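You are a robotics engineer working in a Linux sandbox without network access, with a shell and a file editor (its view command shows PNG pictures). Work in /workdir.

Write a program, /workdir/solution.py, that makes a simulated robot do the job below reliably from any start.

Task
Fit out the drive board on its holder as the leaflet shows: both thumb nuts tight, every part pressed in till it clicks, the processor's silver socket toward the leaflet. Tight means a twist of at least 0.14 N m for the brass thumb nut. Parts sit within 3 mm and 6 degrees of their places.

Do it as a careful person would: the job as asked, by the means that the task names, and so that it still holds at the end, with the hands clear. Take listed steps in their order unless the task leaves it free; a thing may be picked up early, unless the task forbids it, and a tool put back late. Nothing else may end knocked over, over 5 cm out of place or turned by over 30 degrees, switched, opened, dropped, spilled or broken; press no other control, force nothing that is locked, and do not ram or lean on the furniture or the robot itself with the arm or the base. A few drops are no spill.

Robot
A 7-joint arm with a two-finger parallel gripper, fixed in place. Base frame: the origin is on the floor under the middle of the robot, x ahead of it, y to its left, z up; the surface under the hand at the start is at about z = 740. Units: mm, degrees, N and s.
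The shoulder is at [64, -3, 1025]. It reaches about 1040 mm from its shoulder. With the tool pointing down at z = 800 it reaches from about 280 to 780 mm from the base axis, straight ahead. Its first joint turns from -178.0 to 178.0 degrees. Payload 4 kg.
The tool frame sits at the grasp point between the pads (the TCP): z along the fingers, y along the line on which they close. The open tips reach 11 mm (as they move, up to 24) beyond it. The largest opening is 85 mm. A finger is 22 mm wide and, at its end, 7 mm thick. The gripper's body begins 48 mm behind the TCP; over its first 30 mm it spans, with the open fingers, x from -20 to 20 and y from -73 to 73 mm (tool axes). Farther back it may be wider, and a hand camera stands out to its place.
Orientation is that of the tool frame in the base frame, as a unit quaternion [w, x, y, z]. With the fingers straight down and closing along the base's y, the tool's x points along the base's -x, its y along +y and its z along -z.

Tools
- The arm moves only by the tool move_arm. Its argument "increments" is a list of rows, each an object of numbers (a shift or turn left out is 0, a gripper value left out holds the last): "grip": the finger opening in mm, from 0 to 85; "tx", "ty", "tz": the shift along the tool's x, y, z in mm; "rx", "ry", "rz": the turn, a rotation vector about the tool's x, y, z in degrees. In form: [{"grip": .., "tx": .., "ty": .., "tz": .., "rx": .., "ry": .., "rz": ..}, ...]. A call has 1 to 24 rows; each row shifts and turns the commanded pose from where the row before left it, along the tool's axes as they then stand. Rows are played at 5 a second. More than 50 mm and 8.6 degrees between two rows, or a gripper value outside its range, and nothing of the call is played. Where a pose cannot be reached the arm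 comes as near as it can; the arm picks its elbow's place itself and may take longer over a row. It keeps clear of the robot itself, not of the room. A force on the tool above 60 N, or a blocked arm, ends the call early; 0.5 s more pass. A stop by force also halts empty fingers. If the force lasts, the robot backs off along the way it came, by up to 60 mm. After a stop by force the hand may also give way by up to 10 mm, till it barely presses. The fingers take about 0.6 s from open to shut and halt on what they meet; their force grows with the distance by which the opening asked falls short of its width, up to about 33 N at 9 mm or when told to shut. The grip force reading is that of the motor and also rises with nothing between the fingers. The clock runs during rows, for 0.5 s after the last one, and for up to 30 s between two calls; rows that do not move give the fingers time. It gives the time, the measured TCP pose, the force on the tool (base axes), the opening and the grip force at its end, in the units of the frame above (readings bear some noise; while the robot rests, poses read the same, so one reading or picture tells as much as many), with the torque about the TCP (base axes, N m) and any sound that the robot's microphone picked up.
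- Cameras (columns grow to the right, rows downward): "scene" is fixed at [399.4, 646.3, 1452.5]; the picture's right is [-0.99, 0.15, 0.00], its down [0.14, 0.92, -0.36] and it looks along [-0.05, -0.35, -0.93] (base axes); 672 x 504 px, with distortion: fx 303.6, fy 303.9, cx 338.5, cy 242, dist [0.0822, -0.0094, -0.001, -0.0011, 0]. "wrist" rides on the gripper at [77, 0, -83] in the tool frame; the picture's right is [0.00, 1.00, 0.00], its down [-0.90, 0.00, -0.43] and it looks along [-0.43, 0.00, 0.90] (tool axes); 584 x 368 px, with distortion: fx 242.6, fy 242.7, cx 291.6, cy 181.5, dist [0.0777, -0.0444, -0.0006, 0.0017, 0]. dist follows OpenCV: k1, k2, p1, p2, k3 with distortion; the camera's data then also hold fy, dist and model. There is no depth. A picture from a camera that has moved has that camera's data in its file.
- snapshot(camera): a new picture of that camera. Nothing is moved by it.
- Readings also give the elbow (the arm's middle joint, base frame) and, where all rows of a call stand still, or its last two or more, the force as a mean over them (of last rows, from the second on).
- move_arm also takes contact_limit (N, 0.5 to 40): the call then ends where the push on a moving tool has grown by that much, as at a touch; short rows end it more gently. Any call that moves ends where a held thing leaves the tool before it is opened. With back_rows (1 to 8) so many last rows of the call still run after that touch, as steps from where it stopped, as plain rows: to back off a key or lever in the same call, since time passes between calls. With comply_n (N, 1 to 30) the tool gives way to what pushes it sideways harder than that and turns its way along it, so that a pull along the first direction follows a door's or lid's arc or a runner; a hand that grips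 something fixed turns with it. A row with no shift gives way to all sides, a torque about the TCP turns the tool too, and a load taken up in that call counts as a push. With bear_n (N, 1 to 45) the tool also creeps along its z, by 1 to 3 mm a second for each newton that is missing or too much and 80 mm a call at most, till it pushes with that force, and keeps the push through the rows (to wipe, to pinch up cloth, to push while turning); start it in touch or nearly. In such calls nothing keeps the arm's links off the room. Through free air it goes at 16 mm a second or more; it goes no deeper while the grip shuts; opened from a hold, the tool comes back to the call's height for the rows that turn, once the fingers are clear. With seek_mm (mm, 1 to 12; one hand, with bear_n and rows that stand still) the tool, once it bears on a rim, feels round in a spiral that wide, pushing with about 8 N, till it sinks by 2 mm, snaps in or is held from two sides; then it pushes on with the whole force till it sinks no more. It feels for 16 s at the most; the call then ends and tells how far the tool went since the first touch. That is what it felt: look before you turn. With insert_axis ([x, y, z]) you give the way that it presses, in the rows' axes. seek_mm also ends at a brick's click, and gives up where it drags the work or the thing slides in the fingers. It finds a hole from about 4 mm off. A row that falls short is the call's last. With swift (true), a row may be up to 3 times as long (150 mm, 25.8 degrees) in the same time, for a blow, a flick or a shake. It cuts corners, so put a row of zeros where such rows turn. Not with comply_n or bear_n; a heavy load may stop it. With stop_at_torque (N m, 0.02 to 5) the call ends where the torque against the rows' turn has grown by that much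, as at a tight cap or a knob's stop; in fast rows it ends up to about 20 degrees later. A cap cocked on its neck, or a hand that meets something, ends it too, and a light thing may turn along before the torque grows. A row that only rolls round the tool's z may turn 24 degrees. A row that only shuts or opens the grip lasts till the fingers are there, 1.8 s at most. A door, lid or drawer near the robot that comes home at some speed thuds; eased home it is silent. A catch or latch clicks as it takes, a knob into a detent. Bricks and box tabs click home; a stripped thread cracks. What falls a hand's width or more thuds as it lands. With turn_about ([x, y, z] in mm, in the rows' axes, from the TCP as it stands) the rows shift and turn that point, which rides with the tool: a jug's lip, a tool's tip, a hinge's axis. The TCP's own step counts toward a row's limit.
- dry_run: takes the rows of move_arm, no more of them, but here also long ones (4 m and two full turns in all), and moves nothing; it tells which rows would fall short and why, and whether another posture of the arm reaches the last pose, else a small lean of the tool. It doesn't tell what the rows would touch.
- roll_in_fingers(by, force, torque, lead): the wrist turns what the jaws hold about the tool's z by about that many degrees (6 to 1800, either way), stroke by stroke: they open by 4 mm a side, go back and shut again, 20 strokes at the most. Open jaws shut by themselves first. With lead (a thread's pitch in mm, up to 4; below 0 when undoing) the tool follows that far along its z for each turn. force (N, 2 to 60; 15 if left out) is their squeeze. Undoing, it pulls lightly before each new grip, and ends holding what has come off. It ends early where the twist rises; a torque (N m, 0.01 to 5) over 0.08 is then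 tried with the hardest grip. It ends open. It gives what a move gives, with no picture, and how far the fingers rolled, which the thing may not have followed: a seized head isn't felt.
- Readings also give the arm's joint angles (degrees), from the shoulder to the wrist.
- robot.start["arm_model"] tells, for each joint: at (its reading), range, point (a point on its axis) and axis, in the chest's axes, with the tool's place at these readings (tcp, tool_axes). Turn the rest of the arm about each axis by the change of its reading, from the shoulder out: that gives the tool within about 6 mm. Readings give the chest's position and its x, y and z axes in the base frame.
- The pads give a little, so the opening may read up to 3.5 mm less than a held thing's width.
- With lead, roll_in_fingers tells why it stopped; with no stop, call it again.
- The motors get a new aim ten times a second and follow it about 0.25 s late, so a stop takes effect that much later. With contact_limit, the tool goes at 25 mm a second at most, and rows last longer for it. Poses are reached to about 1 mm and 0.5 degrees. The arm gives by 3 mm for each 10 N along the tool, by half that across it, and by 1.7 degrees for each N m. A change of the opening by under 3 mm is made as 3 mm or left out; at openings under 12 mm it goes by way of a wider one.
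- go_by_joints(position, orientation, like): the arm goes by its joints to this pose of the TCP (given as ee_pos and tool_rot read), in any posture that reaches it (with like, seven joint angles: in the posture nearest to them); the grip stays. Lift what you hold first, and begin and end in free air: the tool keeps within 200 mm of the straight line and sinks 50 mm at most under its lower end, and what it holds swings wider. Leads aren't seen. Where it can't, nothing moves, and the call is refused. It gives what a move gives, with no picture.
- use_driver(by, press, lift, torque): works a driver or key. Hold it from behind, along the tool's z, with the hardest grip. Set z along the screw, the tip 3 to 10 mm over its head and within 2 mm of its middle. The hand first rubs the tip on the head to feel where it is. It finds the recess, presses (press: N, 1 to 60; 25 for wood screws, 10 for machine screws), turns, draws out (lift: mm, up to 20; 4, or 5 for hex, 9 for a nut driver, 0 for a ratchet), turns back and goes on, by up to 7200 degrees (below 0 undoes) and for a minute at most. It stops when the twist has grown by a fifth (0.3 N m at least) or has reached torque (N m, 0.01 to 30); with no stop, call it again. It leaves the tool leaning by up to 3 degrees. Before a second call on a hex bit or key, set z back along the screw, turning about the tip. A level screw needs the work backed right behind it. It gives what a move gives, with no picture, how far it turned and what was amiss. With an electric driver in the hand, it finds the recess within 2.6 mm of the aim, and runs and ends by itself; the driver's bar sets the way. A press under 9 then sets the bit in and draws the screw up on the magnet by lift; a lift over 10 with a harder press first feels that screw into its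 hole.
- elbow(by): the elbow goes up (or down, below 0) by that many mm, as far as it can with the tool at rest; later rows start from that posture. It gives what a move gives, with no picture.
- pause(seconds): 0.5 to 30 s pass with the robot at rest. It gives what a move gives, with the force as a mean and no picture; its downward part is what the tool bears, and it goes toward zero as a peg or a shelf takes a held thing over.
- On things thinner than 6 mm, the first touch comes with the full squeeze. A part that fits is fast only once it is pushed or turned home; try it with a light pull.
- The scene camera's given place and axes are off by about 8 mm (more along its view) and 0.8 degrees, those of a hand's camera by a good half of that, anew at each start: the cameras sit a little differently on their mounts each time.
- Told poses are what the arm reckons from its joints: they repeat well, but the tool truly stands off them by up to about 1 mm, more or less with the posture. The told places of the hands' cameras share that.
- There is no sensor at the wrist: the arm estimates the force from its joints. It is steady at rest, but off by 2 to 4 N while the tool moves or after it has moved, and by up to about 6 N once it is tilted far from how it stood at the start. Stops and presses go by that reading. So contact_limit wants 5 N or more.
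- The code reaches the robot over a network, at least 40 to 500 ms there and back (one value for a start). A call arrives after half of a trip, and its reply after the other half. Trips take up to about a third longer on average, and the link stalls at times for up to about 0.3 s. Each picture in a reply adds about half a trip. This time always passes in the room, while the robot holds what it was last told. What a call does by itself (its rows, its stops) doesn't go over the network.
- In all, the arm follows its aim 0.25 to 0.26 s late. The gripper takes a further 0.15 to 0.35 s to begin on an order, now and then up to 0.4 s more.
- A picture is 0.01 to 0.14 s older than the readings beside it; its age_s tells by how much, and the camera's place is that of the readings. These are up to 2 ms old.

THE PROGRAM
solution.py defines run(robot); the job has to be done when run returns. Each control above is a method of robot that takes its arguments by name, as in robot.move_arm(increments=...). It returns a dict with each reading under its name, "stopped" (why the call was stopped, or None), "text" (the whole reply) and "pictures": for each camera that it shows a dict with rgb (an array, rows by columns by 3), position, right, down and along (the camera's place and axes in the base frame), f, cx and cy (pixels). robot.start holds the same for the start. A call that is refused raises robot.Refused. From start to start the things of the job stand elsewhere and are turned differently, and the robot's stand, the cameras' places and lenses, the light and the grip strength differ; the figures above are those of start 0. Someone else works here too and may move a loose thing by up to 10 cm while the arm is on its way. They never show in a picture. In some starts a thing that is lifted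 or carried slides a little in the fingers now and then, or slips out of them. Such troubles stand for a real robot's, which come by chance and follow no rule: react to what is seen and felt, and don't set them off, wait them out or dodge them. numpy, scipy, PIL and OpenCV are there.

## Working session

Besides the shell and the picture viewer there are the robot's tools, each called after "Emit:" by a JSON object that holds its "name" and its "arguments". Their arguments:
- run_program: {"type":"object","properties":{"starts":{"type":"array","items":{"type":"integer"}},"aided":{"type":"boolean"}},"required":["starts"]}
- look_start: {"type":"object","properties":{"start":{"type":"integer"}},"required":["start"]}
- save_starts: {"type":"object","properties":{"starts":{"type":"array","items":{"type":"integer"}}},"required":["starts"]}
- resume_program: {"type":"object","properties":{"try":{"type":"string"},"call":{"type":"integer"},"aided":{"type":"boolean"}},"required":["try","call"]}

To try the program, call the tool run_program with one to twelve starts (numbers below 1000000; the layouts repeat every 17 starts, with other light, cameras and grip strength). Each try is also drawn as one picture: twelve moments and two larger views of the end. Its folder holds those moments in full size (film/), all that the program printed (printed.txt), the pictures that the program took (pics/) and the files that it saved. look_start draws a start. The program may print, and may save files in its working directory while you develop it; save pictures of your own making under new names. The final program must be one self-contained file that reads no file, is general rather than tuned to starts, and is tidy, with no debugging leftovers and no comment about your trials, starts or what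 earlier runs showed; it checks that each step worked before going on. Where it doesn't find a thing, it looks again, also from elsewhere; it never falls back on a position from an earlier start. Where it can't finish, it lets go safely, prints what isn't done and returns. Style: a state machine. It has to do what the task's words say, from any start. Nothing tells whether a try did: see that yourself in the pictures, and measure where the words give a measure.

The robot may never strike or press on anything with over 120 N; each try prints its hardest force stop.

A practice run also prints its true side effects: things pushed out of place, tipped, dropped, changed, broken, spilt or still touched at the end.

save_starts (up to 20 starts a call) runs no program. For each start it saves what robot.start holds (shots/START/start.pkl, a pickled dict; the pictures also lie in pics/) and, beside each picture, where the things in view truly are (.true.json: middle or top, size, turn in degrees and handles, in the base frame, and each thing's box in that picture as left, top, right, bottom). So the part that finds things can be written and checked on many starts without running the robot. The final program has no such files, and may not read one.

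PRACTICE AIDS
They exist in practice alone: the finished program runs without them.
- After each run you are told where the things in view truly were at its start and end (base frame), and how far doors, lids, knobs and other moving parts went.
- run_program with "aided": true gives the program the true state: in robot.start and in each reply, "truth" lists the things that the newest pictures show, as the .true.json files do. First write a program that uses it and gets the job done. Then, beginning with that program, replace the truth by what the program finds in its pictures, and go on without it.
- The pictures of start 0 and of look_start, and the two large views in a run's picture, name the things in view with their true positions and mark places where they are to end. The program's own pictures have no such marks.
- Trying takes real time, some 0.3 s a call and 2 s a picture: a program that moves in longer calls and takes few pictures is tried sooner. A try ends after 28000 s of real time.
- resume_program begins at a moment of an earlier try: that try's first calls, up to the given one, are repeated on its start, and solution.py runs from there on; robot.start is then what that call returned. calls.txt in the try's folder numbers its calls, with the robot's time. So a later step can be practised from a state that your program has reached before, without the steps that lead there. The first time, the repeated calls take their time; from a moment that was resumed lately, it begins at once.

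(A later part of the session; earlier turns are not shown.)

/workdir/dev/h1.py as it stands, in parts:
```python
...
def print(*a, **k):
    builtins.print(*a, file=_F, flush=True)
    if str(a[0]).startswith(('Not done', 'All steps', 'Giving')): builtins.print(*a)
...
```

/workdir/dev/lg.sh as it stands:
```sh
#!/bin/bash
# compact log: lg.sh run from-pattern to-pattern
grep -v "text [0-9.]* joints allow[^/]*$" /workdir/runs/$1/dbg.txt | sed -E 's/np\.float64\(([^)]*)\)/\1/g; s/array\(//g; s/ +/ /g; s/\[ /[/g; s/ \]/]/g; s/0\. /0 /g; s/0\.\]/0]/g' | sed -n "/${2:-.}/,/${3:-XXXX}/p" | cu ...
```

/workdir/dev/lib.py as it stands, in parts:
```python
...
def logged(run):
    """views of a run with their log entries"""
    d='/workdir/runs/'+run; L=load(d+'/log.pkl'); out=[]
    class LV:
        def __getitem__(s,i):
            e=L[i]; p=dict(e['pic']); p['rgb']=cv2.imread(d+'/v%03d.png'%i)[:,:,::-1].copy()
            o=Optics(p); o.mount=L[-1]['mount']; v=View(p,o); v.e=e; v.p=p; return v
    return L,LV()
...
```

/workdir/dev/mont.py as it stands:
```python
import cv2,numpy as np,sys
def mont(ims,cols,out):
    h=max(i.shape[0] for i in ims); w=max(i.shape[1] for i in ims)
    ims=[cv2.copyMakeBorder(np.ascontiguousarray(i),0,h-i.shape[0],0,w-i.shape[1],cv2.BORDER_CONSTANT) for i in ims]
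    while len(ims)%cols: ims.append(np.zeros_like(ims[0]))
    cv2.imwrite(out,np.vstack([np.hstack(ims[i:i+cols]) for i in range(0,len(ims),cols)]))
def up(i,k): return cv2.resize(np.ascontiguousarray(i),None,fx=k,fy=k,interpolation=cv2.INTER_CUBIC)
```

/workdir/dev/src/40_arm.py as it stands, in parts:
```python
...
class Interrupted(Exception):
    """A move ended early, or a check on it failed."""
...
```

```bash
cd /workdir/dev; cat src/70_room.py; cat lib.py; W=170 ./lg.sh 042_start54 | grep -v "^ insert\|^ roll" | head -70
```

```text
# ---------------------------------------------------------------------------
# Where the hand can go
# ---------------------------------------------------------------------------

TIGHT, LOOSE, WIDE = 1, 4, 14
SPREAD = 9.0


def spread_for(width):
    """The opening with which the fingers go round a part."""
    return width + SPREAD


class Room:
    """The heights of everything on the table, widened by several margins."""

    def __init__(self, kinematics, ground, heights):
        self.kinematics, self.ground = kinematics, ground
        self.maps = {margin: cv2.dilate(heights, np.ones((2 * margin + 1,) * 2)) for margin in (TIGHT, LOOSE, WIDE)}
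        self.maps[WIDE] = np.maximum(self.maps[WIDE], TABLE + PART_HEIGHT)

    def gap(self, pose, points, margin):
        """The least height of these points of the hand over what stands below them."""
        points = carry(pose, points)
        return float((points[:, 2] - self.maps[margin][tuple(self.ground.cells(points).T)]).min())

    def strain(self, tool, width):
        """How awkward it is to take or leave a part with the tool in this pose; infinite where it can't be done."""
        if abs(tool[2, 1]) > 0.15 or not -64 < lean_of(tool) < 46:
            return np.inf
        leeway = min(self.kinematics.leeway(tool), self.kinematics.leeway(raised(tool, max(10, TABLE + 90 - tool[2, 3]))))
        points = hand_points(width, spread_for(width))
        if leeway < 0 or self.gap(tool, points, TIGHT) < 0:
            return np.inf
        return np.clip(-0.4 * self.gap(tool, points, LOOSE), 0, 5) + max(0, 20 - leeway) / 5

    def clears(self, pose, opening):
        return self.kinematics.leeway(pose) > 0 and self.gap(pose, hand_points(opening, opening), WIDE) > 4

    def lookout(self, spot, distance, opening, mount, like=None, swing=0, rise=0.3):
        """A pose from which the camera has a spot in the free part of its picture.

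        It is turned like the given pose if that can be, and otherwise looks as nearly from above as may be."""
        outward = bearing(spot - self.kinematics.shoulder) + swing
        options = [(70 * scale + abs(slant) + abs(turned) / 20, scale, downward(np.zeros(3), outward + turned, slant - 9), rise)
                   for scale in (1, 1.15, 1.35, 1.7) for slant in (0, -11, 11, -21, -31) for turned in range(-135, 136, 45)]
        if like is not None:
            options += [(scale - rise, scale, placed(like, np.zeros(3)), rise)
                        for scale in (1, 1.1, 1.25, 1.45) for rise in (0.25, 0.15, 0.08)]
        for _, scale, facing, rise in sorted(options, key=lambda option: option[0]):
            pose = shift(spot - carry(facing @ mount, unit([0, -rise, 1]) * distance * scale)) @ facing
            if self.clears(pose, opening):
                return pose
        raise Interrupted("there is no room to look at a place")

    def route(self, start, end, points):
        """Poses from start to end: straight up, across by the joints over everything, and straight down."""
        sweep = self.kinematics.sweep(start, end)
        shares = np.linspace(0, 1, len(sweep))
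        best = np.inf, None
        for inward in (0, 50, 110):
            path = [self.kinematics.drawn_in(placed(pose, (*pose[:2, 3], start[2, 3] + share * (end[2, 3] - start[2, 3]))),
                                             inward * np.sin(np.pi * share)) for pose, share in zip(sweep, shares)]
            checked = [a @ nudge(difference(a, b) * share) for a, b in zip(path, path[1:]) for share in np.arange(4) / 4]
            lifts = [(pose[2, 3], 10 - self.gap(pose, points, WIDE)) for pose in checked + [end]]
            level = max([height + lift for height, lift in lifts if lift > 0], default=TABLE)
            if level < best[0] - 25:
                best = level, [self.kinematics.drawn_in(raised(pose, max(0, level - pose[2, 3]))) for pose in path]
            if level < TABLE + 130:
                break
        path = best[1]
        return path[:1] * (2 if path[0][2, 3] > start[2, 3] + 2 else 0) + path[1:] + path[-1:] + [end]

    def free_spots(self, start, end):
        """Bare places within easy reach, those most on the way from start to end first."""
        bare = cv2.distanceTransform((self.maps[TIGHT][::4, ::4] <= TABLE).astype(np.uint8), cv2.DIST_L2, 3) * 4
        spots = [(self.ground.spot(4 * row, 4 * column), bare[row, column])
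                 for row, column in np.argwhere(bare[::5, ::5] > 28) * 5]
        spots = [(apart(spot, start) + apart(spot, end) / 2 - 4 * min(free, 55), spot) for spot, free in spots
                 if 400 < apart(spot, self.kinematics.shoulder) < 700]
        picked = []
        for _, spot in sorted(spots, key=lambda entry: entry[0]):
            if all(apart(spot, other) > 45 for other in picked):
                picked.append(spot)
                yield spot


# ---------------------------------------------------------------------------
# Planning a part's next move
# ---------------------------------------------------------------------------

# A part is taken in one pose and left in another: in its seat, or on the table where it is easier to take again.
Move = namedtuple("Move", "cost grasp part goal to_seat")


def cheapest(options):
    return min(options, key=lambda option: option[0], default=(np.inf, None))


def pinches(shape, across, along, ups, cost):
    """Grasps that close and point along these axes of a part, and spare the table under it with each of ups upward.

    The less of the part's faces lies between the pads, the more a grasp costs."""
    extent = shape.corners @ across
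    touched = shape.corners[(extent > extent.max() - 0.3) | (extent < extent.min() + 0.3)]
    faces = lattice(*zip(touched.min(0), touched.max(0)), 2)
    tool = shift(faces.mean(0) + across * ((extent.min() + extent.max()) / 2 - faces.mean(0) @ across))
    tool[:3, :3] = np.c_[np.cross(across, along), across, along]
    x, _, z = carry(inverse(tool), faces).T
    floors = [(shape.corners @ up).min() + min(1.8, np.ptp(shape.corners @ up) / 9) for up in ups]
    for offset, lift in itertools.product(np.arange(-9, 9.1, 1.5), (0, 5)):
        corners = carry(tool, [(offset - PAD, 0, 0), (offset + PAD, 0, 0)])
        depth = min(10, *[((corners @ up).min() - floor - lift) / -(up @ along) for up, floor in zip(ups, floors)])
        overlap = np.mean((abs(x - offset) < PAD) & (z < depth))
        if overlap > 0.12:
            yield Grasp(tool @ shift(offset, 0, depth - tip_reach(np.ptp(extent))), round(np.ptp(extent), 1),
                        cost + 14 * (1 - np.sqrt(overlap)) + abs(offset) / 8 + lift / 5)


def level_axes(pose):
    """The part's axes that lie about level, made quite level, with how much closing along each counts against a plan."""
    up = pose[2, :3]
    return [(side * unit(axis - up * (axis @ up)), cost) for axis, cost in ((X, 0), (Y, 0), (Z, 8)) for side in (1, -1)
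            if abs(axis @ up) < 0.3]


def shifting_grasps(kind, pose):
    """(grasp, rest) pairs that carry a part as it lies. One that is hemmed in may have to be taken askew."""
    up, rest = pose[2, :3], kind.resting(pose)
    axes = level_axes(pose)
    axes += [(carry(turn(up, angle), axes[0][0]), 14 + abs(wrap(4 * angle)) / 30) for angle in range(0, 360, 15) if angle % 90]
    for (across, cost), lean in itertools.product(axes, (0, -10, 10, -20, 20, -30, 30, -40, 40)):
        for grasp in pinches(kind.shape, across, carry(turn(across, -lean), -up), [up], cost + abs(lean) / 4):
            yield grasp, rest


def showing_grasps(kind, pose):
    """Those of the shifting grasps that show the part's pins to the camera."""
    return [(grasp, rest) for grasp, rest in shifting_grasps(kind, pose) if shows_pins(grasp)]


def shows_pins(grasp):
    return 25 < lean_of(grasp.tool) < 45


def tipping_grasps(kind, pose):
    """(grasp, rest) pairs that tip a part about the closing axis onto a side from which it is nearer to being fitted."""
    up = pose[2, :3]
    rests = {tuple(np.round((rest @ twin)[2, :3], 2) + 0): kind.resting(rest @ twin)
             for rest in kind.rests for twin in kind.twins if kind.slant(rest) < kind.slant(pose) - 30}
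    for rest, (across, cost) in itertools.product(rests.values(), level_axes(pose)):
        angle = np.degrees(np.arctan2(np.cross(up, rest[2, :3]) @ across, up @ rest[2, :3]))
        if abs(rest[2, :3] @ across) < 0.05 and abs(angle) < 108:
            camera_low = min(44, abs(angle) / 2)
            lean = camera_low if angle < 0 else camera_low - angle
            grasps = pinches(kind.shape, across, carry(turn(across, -lean), -up), [up, rest[2, :3]], cost + kind.slant(rest) / 5)
            yield from [(grasp, rest) for grasp in sorted(grasps, key=lambda grasp: grasp.cost)[:1]]


class Planner:
    """Finds the move that brings a part nearest to its seat."""

    def __init__(self, room, kind, seat, board):
        self.room, self.kind, self.seat, self.fits = room, kind, seat, []
        for grasp in kind.grasps:
            cost, goal = cheapest((room.strain(raised(seat @ twin @ grasp.tool, 3.5), grasp.width)
                                   + (seat @ twin @ grasp.tool)[:3, 0] @ (seat - board)[:3, 3] / 25, seat @ twin)
                                  for twin in kind.twins)
            if cost < np.inf:
                self.fits.append((grasp._replace(cost=grasp.cost + cost), goal))

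    def taking(self, pose, grasp):
        """The cost of a grasp, and the one of the part's equivalent poses that it is best taken in."""
        twins = [pose @ twin for twin in self.kind.twins if on_end(pose) or not self.kind.is_round] or [pose]
        return cheapest((grasp.cost + self.room.strain(twin @ grasp.tool, grasp.width), twin) for twin in twins)

    def next_move(self, pose, turn_known=True):
        move = cheapest(Move(cost, grasp, part, goal, True) for grasp, goal in self.fits if turn_known
                        for cost, part in [self.taking(pose, grasp)])
        if move[0] == np.inf and self.kind is not BOARDS:
            ways = tipping_grasps if turn_known or self.kind.slant(pose) > 10 else showing_grasps
            picks = self.picks(pose, ways) or self.picks(pose, shifting_grasps)
            move = cheapest(move for pick in picks for move in self.by_the_table(*pick))
        return move if move[0] < np.inf else None

    def picks(self, pose, ways):
        """The few best of these ways to take the part."""
        picks = {}
        for grasp, rest in sorted(ways(self.kind, pose), key=lambda way: way[0].cost):
            key = tuple(np.round(grasp.tool[:3, :3].ravel(), 2) + 0)
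            if key not in picks and len(picks) < 5:
                cost, part = self.taking(pose, grasp)
                if cost < np.inf:
                    picks[key] = cost, grasp, part, rest
        return list(picks.values())

    def by_the_table(self, cost, grasp, part, rest):
        """Moves that leave the part on a bare spot, in a pose from which the move after it can be made."""
        following = [then for then, _ in (self.fits if self.kind.slant(rest) < 10 else tipping_grasps(self.kind, rest))]
        following = sorted(following, key=lambda then: then.cost)[:6 if self.kind.is_round else 20]
        moves, joints = [], self.room.kinematics.joints
        for spot in self.room.free_spots(part[:3, 3], self.seat[:3, 3]):
            goals = [shift(spot) @ turn(Z, yaw) @ rest for yaw in range(0, 360, 12)]
            goals = [(self.room.strain(goal @ grasp.tool, grasp.width), goal) for goal in goals]
            total, goal = cheapest((strain + norm(joints(goal @ grasp.tool) - joints(part @ grasp.tool)) / 40
                                    + cheapest(self.taking(goal, then) for then in following)[0], goal)
                                   for strain, goal in goals if strain < np.inf)
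            if total < np.inf:
                moves.append(Move(cost + total + len(moves) / 2, grasp, part, goal, False))
            if len(moves) == 4:
                break
        return moves


import glob,pickle,os,sys,time,json
for _f in sorted(glob.glob('/workdir/dev/src/*.py')): exec(compile(open(_f).read(),_f,'exec'))
from scipy.optimize import least_squares
from mont import mont,up
np.set_printoptions(suppress=True,precision=2,linewidth=170)
def told_cam(p):
    R=np.array([p['right'],p['down'],p['along']],float).T; u,_,vt=np.linalg.svd(R)
    T=np.eye(4); T[:3,:3]=u@vt; T[:3,3]=p['position']; return T
def told_tool(p):
    q=p['tool_rot']; T=np.eye(4); T[:3,:3]=Rotation.from_quat([*q[1:],q[0]]).as_matrix(); T[:3,3]=p['ee_pos']; return T
NOM=shift(76.8,0,-83.3)@turn(Y,-25.5)@turn(Z,90)
def norm_img(rgb):
    im=rgb.astype(np.float32); s=im[:200:3,::3].reshape(-1,3)
    l=s.mean(1); sat=(s.max(1)-s.min(1))/(l+1)
    ok=(l>0.6*np.percentile(l,95))&(sat<0.3)
    return im/np.median(s[ok],0)
def show(patch,k=5):
    h,w=patch.image.shape[:2]
    model=patch.image-patch.residual.reshape(h,w,3)
    im=np.hstack([patch.image,model,0.7+patch.residual.reshape(h,w,3)*1.5])
    return up(np.clip(im*170,0,255).astype(np.uint8)[:,:,::-1],k)
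MOUNT0=shift(3.29,2.99,-5.88)@NOM@turn([-0.13,-0.18,0.17])
def lens_of(p,d=(-0.29,-0.79,-1.08)):
    l=Lens(p); l.focal=l.focal+d[0]; l.centre=l.centre+d[1:3]; return l
def cam0(p): return told_cam(p)@inverse(NOM)@MOUNT0
def load(f): return pickle.load(open(f,'rb'))
def ortho(im,lens,pose,xr,yr,z,k):
    xs=np.arange(xr[0],xr[1],1/k); ys=np.arange(yr[1],yr[0],-1/k); gx,gy=np.meshgrid(xs,ys)
    u=lens.project(carry(pose,np.dstack([gx,gy,gx*0+z]))).astype(np.float32)
    o=cv2.remap(im,u,None,cv2.INTER_CUBIC); o[u[...,1]>215]=0; return o
def fit_shape(make,q,views,pose0,free=None,iters=12,step=0.25,margin=9,per_view=0.25,out=None,posefn=None,npose=0,gap0=3):
    """make(q)->Shape; views: sights; pose = posefn(q) or pose0. Each view may shift by per_view mm (sigma)."""
    q=np.array(q,float); free=list(range(len(q))) if free is None else free
    PF=posefn or (lambda q:pose0)
    off=np.zeros((len(views),2)); q0=q.copy()
    def pv(k,q,o): return shift(views[k].eye[:2,:3].T@o)@PF(q)
    for it in range(iters):
        sh=make(q); n=len(free); N=n+2*len(views); A=np.zeros((N,N)); b=np.zeros(N); cost=0; pts=[]
        var=[]
        for i in free:
            d=np.zeros(len(q)); d[i]=step; var.append([(make(q+s*d),q+s*d) for s in (1,-1)])
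        for k,v in enumerate(views):
            pt=Patch(v,sh,pv(k,q,off[k]),margin)
            if not pt.usable: continue
            cost+=pt.compare(pv(k,q,off[k]),gap0 if it<iters/2 else 1.5); pts.append(pt)
            def dr(s,pose): return pt.window.painted([(s,v.eye@pose)]+pt.others,pt.order,pt.colours,pt.background).reshape(-1,3)
            S=[(dr(a[0],pv(k,a[1],off[k]))-dr(c[0],pv(k,c[1],off[k])))/(2*step) for a,c in var]
            S+=[(dr(sh,pv(k,q,off[k]+e))-dr(sh,pv(k,q,off[k]-e)))/0.5 for e in np.eye(2)*0.25]
            S=np.stack(S,-1); W=(S/(1+pt.errors[:,None,None])).reshape(-1,n+2)/MISFIT**2
            idx=list(range(n))+[n+2*k,n+2*k+1]
            A[np.ix_(idx,idx)]+=W.T@S.reshape(-1,n+2); b[idx]+=W.T@pt.residual.ravel()
        A[n:,n:]+=np.eye(N-n)/per_view**2; b[n:]-=off.ravel()/per_view**2
        A[:n,:n]+=np.eye(n)*2; b[:n]-=0.3*(q-q0)[free]
        d=np.linalg.solve(A,b)*1.3; d=np.clip(d,-0.8,0.8); q[free]+=d[:n]; off+=d[n:].reshape(-1,2)
    print('cost',round(cost),'q',q.round(2),'off',np.abs(off).mean().round(2))
    return q,pts
RUNS={s:glob.glob(f'/workdir/runs/02[345]_start{s}')[0] for s in range(17)}
def views_of(s,pre,optics=None):
    P=[load(f) for f in sorted(glob.glob(f'{RUNS[s]}/{pre}[0-9]*.pkl'))]; o=optics or Optics(P[0]); V=[View(p,o) for p in P]
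    for v,p in zip(V,P): v.p=p
    return V
def bgr(im,k=170): return np.clip(im*k,0,255).astype(np.uint8)[:,:,::-1]

def optics_of(s):
    o=Optics(load(RUNS[s]+'/s0.pkl')); o.mount,H=load(f'/workdir/dev/cal_{s}.pkl'); return o,H
KINDS={'nut':NUTS,'processor':PROCESSORS,'red':RED_DRIVER,'purple':PURPLE_DRIVER,'white':WHITE_DRIVER,'relay':RELAYS,'buzzer':BUZZERS,'fuse':FUSES,'terminal':TERMINALS,'knob':KNOBS}
def kind_of(name): return next((k for n,k in KINDS.items() if n in name),None)

def logged(run):
    """views of a run with their log entries"""
    d='/workdir/runs/'+run; L=load(d+'/log.pkl'); out=[]
    class LV:
        def __getitem__(s,i):
            e=L[i]; p=dict(e['pic']); p['rgb']=cv2.imread(d+'/v%03d.png'%i)[:,:,::-1].copy()
            o=Optics(p); o.mount=L[-1]['mount']; v=View(p,o); v.e=e; v.p=p; return v
    return L,LV()
def lab(im,t):
    im=np.ascontiguousarray(im); cv2.putText(im,str(t),(2,12),0,0.42,(0,0,255),1); return im
def grid(ims,n):
    h=max(i.shape[0] for i in ims); w=max(i.shape[1] for i in ims)
    ims=[cv2.copyMakeBorder(i,0,h-i.shape[0],0,w-i.shape[1],0) for i in ims]; ims+=[ims[0]*0]*(-len(ims)%n)
    return np.vstack([np.hstack(ims[i:i+n]) for i in range(0,len(ims),n)])
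[7 v0] survey board
[40 v9] measure_holder board
 holder [669.87 97.8 740.38] [-1.13 1.24 1.35]
[106] plan board: FIT c15 w30 lean -15>-15 from [737.66 372.18] to [669.87 97.8]
 v22 refit ([-0.05, -0.07, 0.19, 0.06, 0.05, 0.01]), 'err [-0.33 3.07 -0.21] yaw 51.0 tilt 0') flaw 0
 gripped 30.1 26 [-0.34 0 0.02 0 0.4 -0]
 text 120.6 stopped in row 5: the held thing left the tool; the commanded pose is now the measured one
Interrupted: stopped in row 5: the held thing left the tool; the commanded pose is now the measured one
[121 v23] recover board
 text 124.0 stopped in row 1: the force on the tool changed by as much as was asked; the commanded pose now lies on the row's line, as far along as the tool got
[130] plan board: FIT c17 w30 lean 15>15 from [746.57 383.12] to [669.87 97.8]
 v25 refit ([-0.08, -0.33, -0.13, -0.18, 0.25, -0.02]), 'err [-0.23 2.86 -0.09] yaw 52.0 tilt 0') flaw 0
 gripped 30.1 25 [-0.66 0 -0.89 0 0.43 0]
 v26 align share 0.74 [0.31 0.05 0.41 0.12 0.28 0.02] 30.1 err [-0.09 2.6 -0.1] yaw -90.0 tilt 0
 lay_board 6 0 at [-0.4 -0.6 0.3] F [3. -1.4 2.] w 30.1
Fitted: board
 v28 want thumb nut at [760.41 -37.47]: ('thumb nut', 0.68, 'up', [0., 0., 1.])) 2 2.3s
[173] plan first thumb nut: FIT c-3 w21 lean -0>-0 from [760.49 -37.73] to [617.92 173.09]
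 v29 refit ([0.07, -0.52, 0 , 0 , 0 , 0]), 'err [-68.44 23.74 0.03] yaw 134.0 tilt 0') flaw 0.64
 v30 slide 0.5 tilt -2
 gripped 21.6 25 [0.55 -0 -1. 0 -0.11 0]
 v31 slide 0.5 tilt 7
 v31 align share 0.67 [-0.05 0.01 -0.12 0 0.01 0.05] 21.6 err [87.61 55.48 62.39] yaw -115.0 tilt 0
 tighten 6 0 at [0.2 1.7 8.5] F [-1.3 0.7 9.4] w 21.6
Giving up: the first thumb nut does not get tight
Fitted: first thumb nut
 v32 want buzzer at [540.47 110.56]: ('buzzer', 0.03, 'up', [0., 0., 1.])) 1 1.6s
[665] plan buzzer: put c7 w16.8 lean 30>30 from [540.28 110.61] to [540 100]
 v34 refit ([0.04, -0.04, 0 , 0 , 0 , 0]), 'err [0.31 2.58 0.01] yaw 31.0 tilt 0') flaw 0.09
 gripped 16.8 18 [0 -0.41 -0.03 0.1 0 0]
 pins 26 0.88 err -5
 text 685.8 stopped in row 9: the held thing left the tool; the commanded pose is now the measured one
Interrupted: stopped in row 9: the held thing left the tool; the commanded pose is now the measured one
[686 v36] recover buzzer
 v39 want buzzer at [502.07 112.43]: ('buzzer', 0.09, 'up', [-1., 0., 0])) 1 1.6s
[710] plan buzzer: put c6 w16.8 lean -0>-0 from [496.62 111.86] to [538.08 102.32]
 v41 refit ([0 , -0.1 , -0.32, -0.52, 0 , 0]), 'err [0.29 2.23 -0.6] yaw 100.0 tilt 90') flaw 0.05
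 gripped 16.8 19 [0.44 0 -0.16 0 -0.09 0]
 v42 want buzzer at [542.63 100.85]: ('buzzer', 0.13, 'up', [-1., 0., 0])) 1 1.5s
[733] plan buzzer: put c8 w16.8 lean -46>44 from [540.13 104.55] to [540 100]
 v44 refit ([0 , -0.5 , 0.45, -1.29, 0 , 0]), 'err [-0.09 1.56 0.4] yaw 40.0 tilt 90') flaw 0.09
 gripped 16.8 20 [0.18 0 0.13 0 0.03 0]
 v45 want buzzer at [539.84 100.28]: ('buzzer', 0.05, 'up', [0., 0., 1.])) 1 1.3s
[766] plan buzzer: put c7 w16.8 lean 30>30 from [539.81 100.31] to [540 100]
 v47 refit ([0.05, -0.04, 0 , 0 , 0 , 0]), 'err [-0.14 2.27 0.01] yaw -62.0 tilt 0') flaw 0.06
 gripped 16.8 18 [0 -0.17 -0.48 0.08 0 0]
 pins 114 0.95 err -4
[791] plan buzzer: FIT c-1 w17 lean -0>0 from [540 100] to [668.99 127.23]
 v49 refit ([-1.13, 0.16, 0 , 0 , 0 , 0]), 'err [0.32 1.91 0.01] yaw -66.0 tilt 0') flaw 0.03
 v50 slide -0.2 tilt 5
 gripped 16.8 19 [-0.43 0 0.35 -0 0.13 -0]
 text 811.8 stopped in row 10: the held thing left the tool; the commanded pose is now the measured one
Interrupted: stopped in row 10: the held thing left the tool; the commanded pose is now the measured one
[812 v51] recover buzzer
 v54 want buzzer at [755.79 229.38]: ('knob', 1.13, 'up', [0., 0., 1.])) 1 1.6s
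 v55 want buzzer at [599.46 255.02]: ('knob', 1.11, 'up', [0., 0., 1.])) 1 1.7s
 v56 want buzzer at [771.44 132.7]: ('buzzer', 1.29, 'up', [0., 0., 1.])) 0 1.1s
 v57 want buzzer at [509.73 159.23]: ('buzzer', 1.01, 'up', [-1., 0., 0])) 0 1.3s
 v58 want buzzer at [509.01 21.75]: ('knob', 1.64, 'up', [0., 0., 1.])) 1 1.2s
 v59 want buzzer at [505.24 24.16]: ('buzzer', 1.81, 'up', [0., 0., 1.])) 0 1.1s
 v60 want buzzer at [464.5 -50.88]: ('knob', 0.07, 'up', [0., 0., 1.])) 1 0.6s
 v61 want buzzer at [578.14 -70.86]: ('knob', 1.12, 'up', [0., 0., 1.])) 1 0.5s
 v62 want buzzer at [651.15 -108.05]: ('buzzer', 1.55, 'up', [-1., 0., 0])) 0 0.5s
 v63 want buzzer at [605.22 -156.51]: ('terminal block', 0.17, 'up', [0., -1., 0])) 2 0.8s
 v64 want buzzer at [828.94 -59.45]: ('buzzer', 1.38, 'up', [0., 0., 1.])) 0 0.4s
 v66 want buzzer at [519.62 -122.1]: ('terminal block', 0.14, 'up', [0., -1., 0])) 2 1.0s
 v67 want buzzer at [893.69 25.54]: ('terminal block', 1.72, 'up', [0., -1., 0])) 2 0.6s
 v68 want buzzer at [673.42 -352.81]: ('knob', 1.45, 'up', [0., 0., 1.])) 1 0.4s
 v69 want buzzer at [894.1 -19.22]: ('terminal block', 1.71, 'up', [0., -1., 0])) 2 0.6s
 v82 want buzzer at [464.9 -51.33]: ('knob', 0.07, 'up', [0., 0., 1.])) 1 0.6s
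```

```bash
cd /workdir/dev; cat > t1.py <<'E'
from lib import *
L,V=logged('042_start65')
for i in (36,37,38,39,40,41,42,43,44): print(i, L[i]['name'], L[i]['t'], [(t['name'],t['centre'],t['yaw'],t['tilt']) for t in L[i]['truth'] if 'board' in t['name']])
ims=[cv2.imread('/workdir/runs/042_start65/v%03d.png'%i) for i in (36,37,38,39,40,41)]
cv2.imwrite('/tmp/a.png', np.vstack([np.hstack(ims[:3]),np.hstack(ims[3:])]))
E
python3 t1.py
```

```text
36 pick 175.2 [('green drive board', [523.0, 425.0, 754.0], 0.0, 0), ('board leaflet', [876.0, 219.0, 873.0], -89.0, 0)]
37 find_board 193.4 [('green drive board', [572.0, 259.0, 778.0], -62.0, 7), ('board leaflet', [876.0, 219.0, 873.0], -89.0, 0)]
38 look_over_table 196.8 [('green drive board', [572.0, 259.0, 778.0], -62.0, 7)]
39 look_over_table 200.9 [('green drive board', [572.0, 259.0, 778.0], -62.0, 7), ('board leaflet', [876.0, 219.0, 873.0], -89.0, 0)]
40 look_over_table 205.0 [('green drive board', [572.0, 259.0, 778.0], -62.0, 7)]
41 look_over_table 208.8 [('green drive board', [572.0, 259.0, 778.0], -62.0, 7)]
42 look_over_table 212.6 [('green drive board', [572.0, 259.0, 778.0], -62.0, 7), ('board leaflet', [876.0, 219.0, 873.0], -89.0, 0)]
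43 look_over_table 216.3 [('green drive board', [572.0, 259.0, 778.0], -62.0, 7), ('board leaflet', [876.0, 219.0, 873.0], -89.0, 0)]
44 look_over_table 219.5 [('green drive board', [572.0, 259.0, 778.0], -62.0, 7)]
```

View /tmp/a.png

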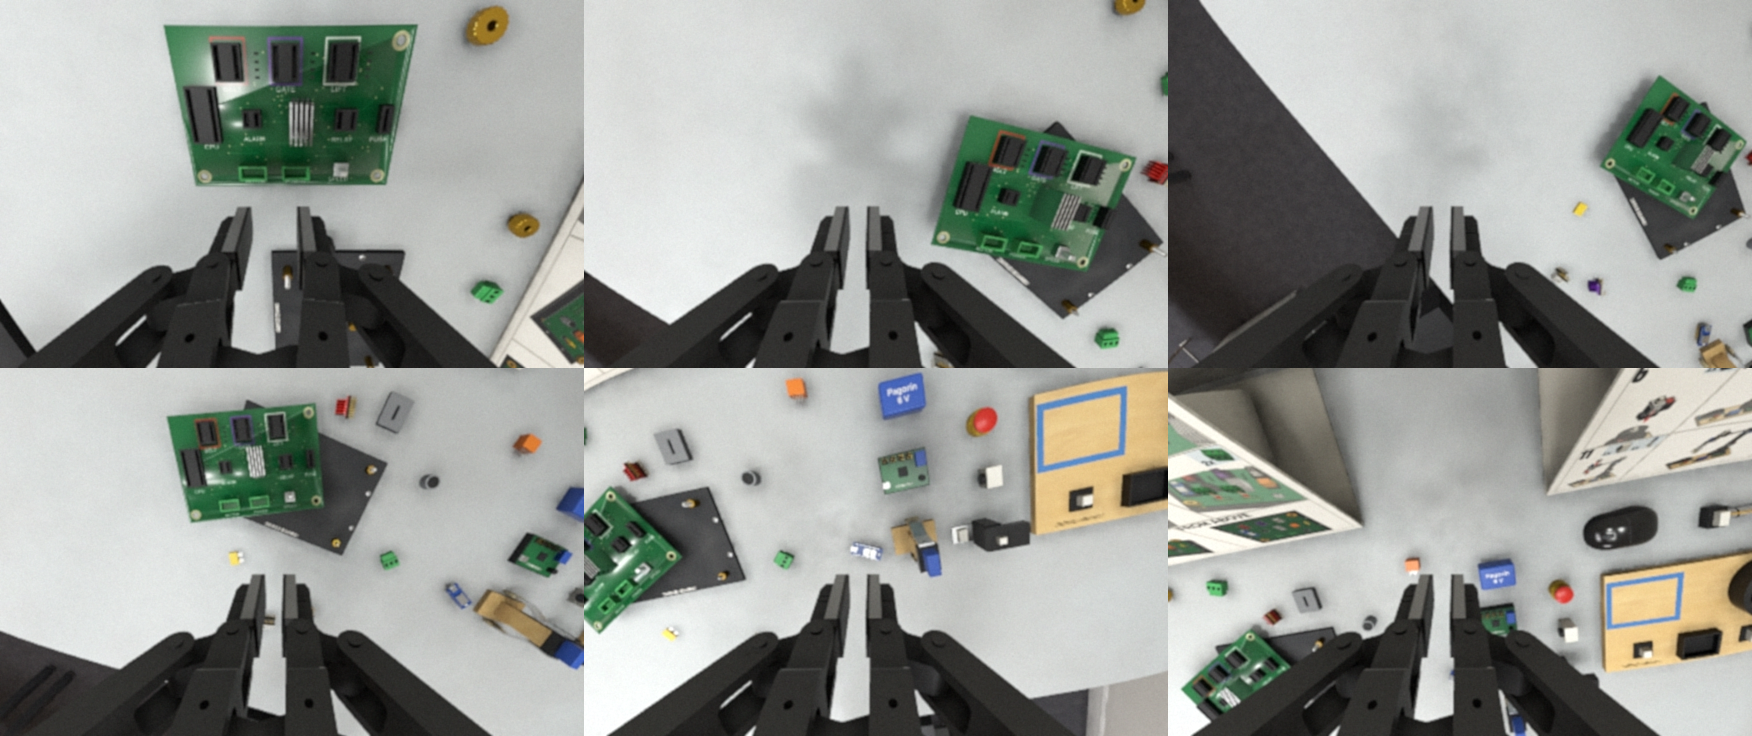

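```bash
cd /workdir/dev; cat > t2.py <<'E'
from lib import *
L,V=logged('042_start54')
for i in (50,51,52,53,57): print(i, L[i]['name'], L[i]['t'], [(t['name'],t['centre'],t['yaw'],t['tilt']) for t in L[i]['truth'] if 'buzzer' in t['name']])
ims=[cv2.imread('/workdir/runs/042_start54/v%03d.png'%i) for i in (51,52,53,57)]
cv2.imwrite('/tmp/b.png', np.vstack([np.hstack(ims[:2]),np.hstack(ims[2:])]))
E
python3 t2.py; W=170 ./lg.sh 042_start54 | grep -v "^ insert\|^ roll" | sed -n 70,140p | grep -v "knob\|terminal" | head -30
```

```text
50 pick 803.6 [('round buzzer', [540.0, 97.0, 749.0], -66.0, 1)]
51 examine 817.9 [('round buzzer', [655.0, 158.0, 777.0], 122.0, 0)]
52 leads 821.1 [('round buzzer', [655.0, 158.0, 777.0], 122.0, 0)]
53 leads 826.1 [('round buzzer', [655.0, 158.0, 777.0], 122.0, 0)]
57 examine 846.1 [('round buzzer', [655.0, 158.0, 777.0], 122.0, 0)]
 v89 want buzzer at [651.18 -108.]: ('buzzer', 1.5, 'up', [-1., 0., 0])) 0 0.3s
 v90 want buzzer at [509.95 159.09]: ('buzzer', 1.05, 'up', [-1., 0., 0])) 0 0.9s
 v91 want buzzer at [529.98 173.8]: ('buzzer', 0.98, 'up', [0., 0., 1.])) 1 1.0s
 v92 want buzzer at [771.41 132.91]: ('buzzer', 1.3, 'up', [0., 0., 1.])) 0 0.9s
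 v94 want buzzer at [828.96 -59.56]: ('buzzer', 1.37, 'up', [0., 0., 1.])) 0 0.3s
 v107 want buzzer at [531.19 175.05]: ('buzzer', 1.05, 'up', [0., 0., 1.])) 1 1.0s
 v113 want buzzer at [771.37 132.61]: ('buzzer', 1.27, 'up', [0., 0., 1.])) 0 0.9s
 v115 want buzzer at [651.1 -107.76]: ('buzzer', 1.75, 'up', [0., 0., 1.])) 0 0.3s
 v117 want buzzer at [828.9 -59.2]: ('buzzer', 1.36, 'up', [0., 0., 1.])) 0 0.3s
Giving up: the buzzer is not to be seen
Fitted: buzzer
 v137 refit ([0.38, 0 , -0.11, -0 , 0.24, -0]), 'err [0.94 2.37 -0.02] yaw 103.0 tilt 90') flaw 0.07
 gripped 22.1 25 [-0.49 -0.22 0 0 0 0.16]
 v140 refit ([-0.01, 0 , -0.37, 0 , -0.03, 0]), 'err [0.46 1.94 -0.02] yaw -77.0 tilt 90') flaw 0.07
 gripped 20.8 25 [0 -0.07 -0.05 -0.07 0 0]
 windows [0.1, 0.13] (-36, 'err [0.94 3.19 0] yaw 144.0 tilt 0') -36
 v143 refit ([0.01, -0.45, 0 , 0 , 0 , 0.06]), 'err [0.68 2.82 0] yaw 144.0 tilt 0') flaw 0.18
 v144 slide -0.5 tilt 0
 gripped 12.0 16 [-0.58 0 0.11 0 -0.11 0]
 v145 slide -0.0 tilt -0
 v145 align share 0.72 [0 -0.01 -0.13 -0.04 0.07 -0.08] 12.0 err [-0.38 3.57 -0.06] yaw 90.0 tilt 0
 push 13 0 at [-0.1 0.4 1.4] F [0.8 2.2 7.4] w 12.0
 push 16 1.5 at [-0.3 0.2 1.3] F [1.7 0.9 12.1] w 12.0
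 heard snap 1281.9
 push 19 1.5 at [0.1 0.4 -0.1] F [3.3 1.1 11.8] w 12.0
 push 22 0 at [0.2 0.4 -0.1] F [3.7 1.2 16.2] w 12.0
 v147 refit ([0.12, 0.15, 0 , 0 , 0 , 0]), 'err [-0.34 2.31 0.01] yaw 88.0 tilt 0') flaw 0.05
 v148 slide -0.5 tilt 1
 gripped 18.9 26 [-0.26 0 0.23 -0 -0.41 0]
 v149 slide -0.1 tilt 1
```

```bash
cd /workdir/runs; for d in 03[3-9]_* 04[0-9]_*; do [ -f $d/dbg.txt ] || continue; n=$(grep -c "^Interrupted.*left the tool" $d/dbg.txt); p=$(grep -c "gripped" $d/dbg.txt); s=$(grep -c "has slid" $d/dbg.txt); echo -n "$d:$n/$s/$p  "; done; echo; for d in 03[3-9]_* 04[0-9]_*; do [ -f $d/dbg.txt ] || continue; awk -v d=$d '/\] plan/{p=$0} /^Interrupted.*left the tool/{print d, substr(p,1,60), $4,$5}' $d/dbg.txt; done; ls 042_start54 | grep -v "^v"
```

```text
037_start2:0/0/21  037_start4:0/1/2  037_start7:0/0/25  038_start1:0/0/3  038_start12:0/0/3  038_start14:0/0/3  038_start16:0/0/6  038_start3:0/0/3  038_start5:0/0/3  038_start7:0/0/5  038_start8:0/0/4  039_start51:0/0/22  039_start52:0/0/27  039_start54:0/0/4  039_start55:2/0/25  039_start56:0/0/28  039_start57:2/0/30  039_start59:1/0/26  039_start60:0/0/26  039_start61:2/1/29  039_start62:0/0/25  039_start64:1/0/26  039_start65:0/0/27  041_start54:0/0/0  042_start51:0/0/8  042_start53:1/0/10  042_start54:3/0/12  042_start56:0/0/8  042_start58:0/0/8  042_start60:0/0/8  042_start63:0/0/9  042_start65:1/0/1  
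039_start55 [1455] plan fuse: put c11 w19.1 lean -0>-0 from [ 709.65 -12 row 1:
039_start55 [1489] plan fuse: put c10 w19.1 lean -0>-0 from [ 714.64 -12 row 1:
039_start57 [164] plan first thumb nut: FIT c-4 w21 lean -0>-0 from [750 row 11:
039_start57 [1024] plan purple driver: put c14 w20.3 lean 44>-59 from [6 row 6:
039_start59 [1410] plan first terminal block: put c8 w20.7 lean 44>-46 f row 24:
039_start61 [1099] plan buzzer: put c7 w16.8 lean 30>30 from [716.7  269 row 21:
039_start61 [1360] plan fuse: FIT c-1 w18.8 lean 42>-48 from [642.06 -38 row 14:
039_start64 [1043] plan white driver: put c17 w20.3 lean 44>-59 from [50 row 9:
042_start53 [470] plan buzzer: put c7 w16.8 lean 30>30 from [390.17 208. row 4:
042_start54 [106] plan board: FIT c15 w30 lean -15>-15 from [737.66 372. row 5:
042_start54 [665] plan buzzer: put c7 w16.8 lean 30>30 from [540.28 110. row 9:
042_start54 [791] plan buzzer: FIT c-1 w17 lean -0>0 from [540. 100.] to row 10:
042_start65 [171] plan board: FIT c5 w16 lean -0>-0 from [522.65 426.33] row 13:
calls.txt
dbg.txt
film
film.png
log.pkl
pics
printed.txt
solution.py
```

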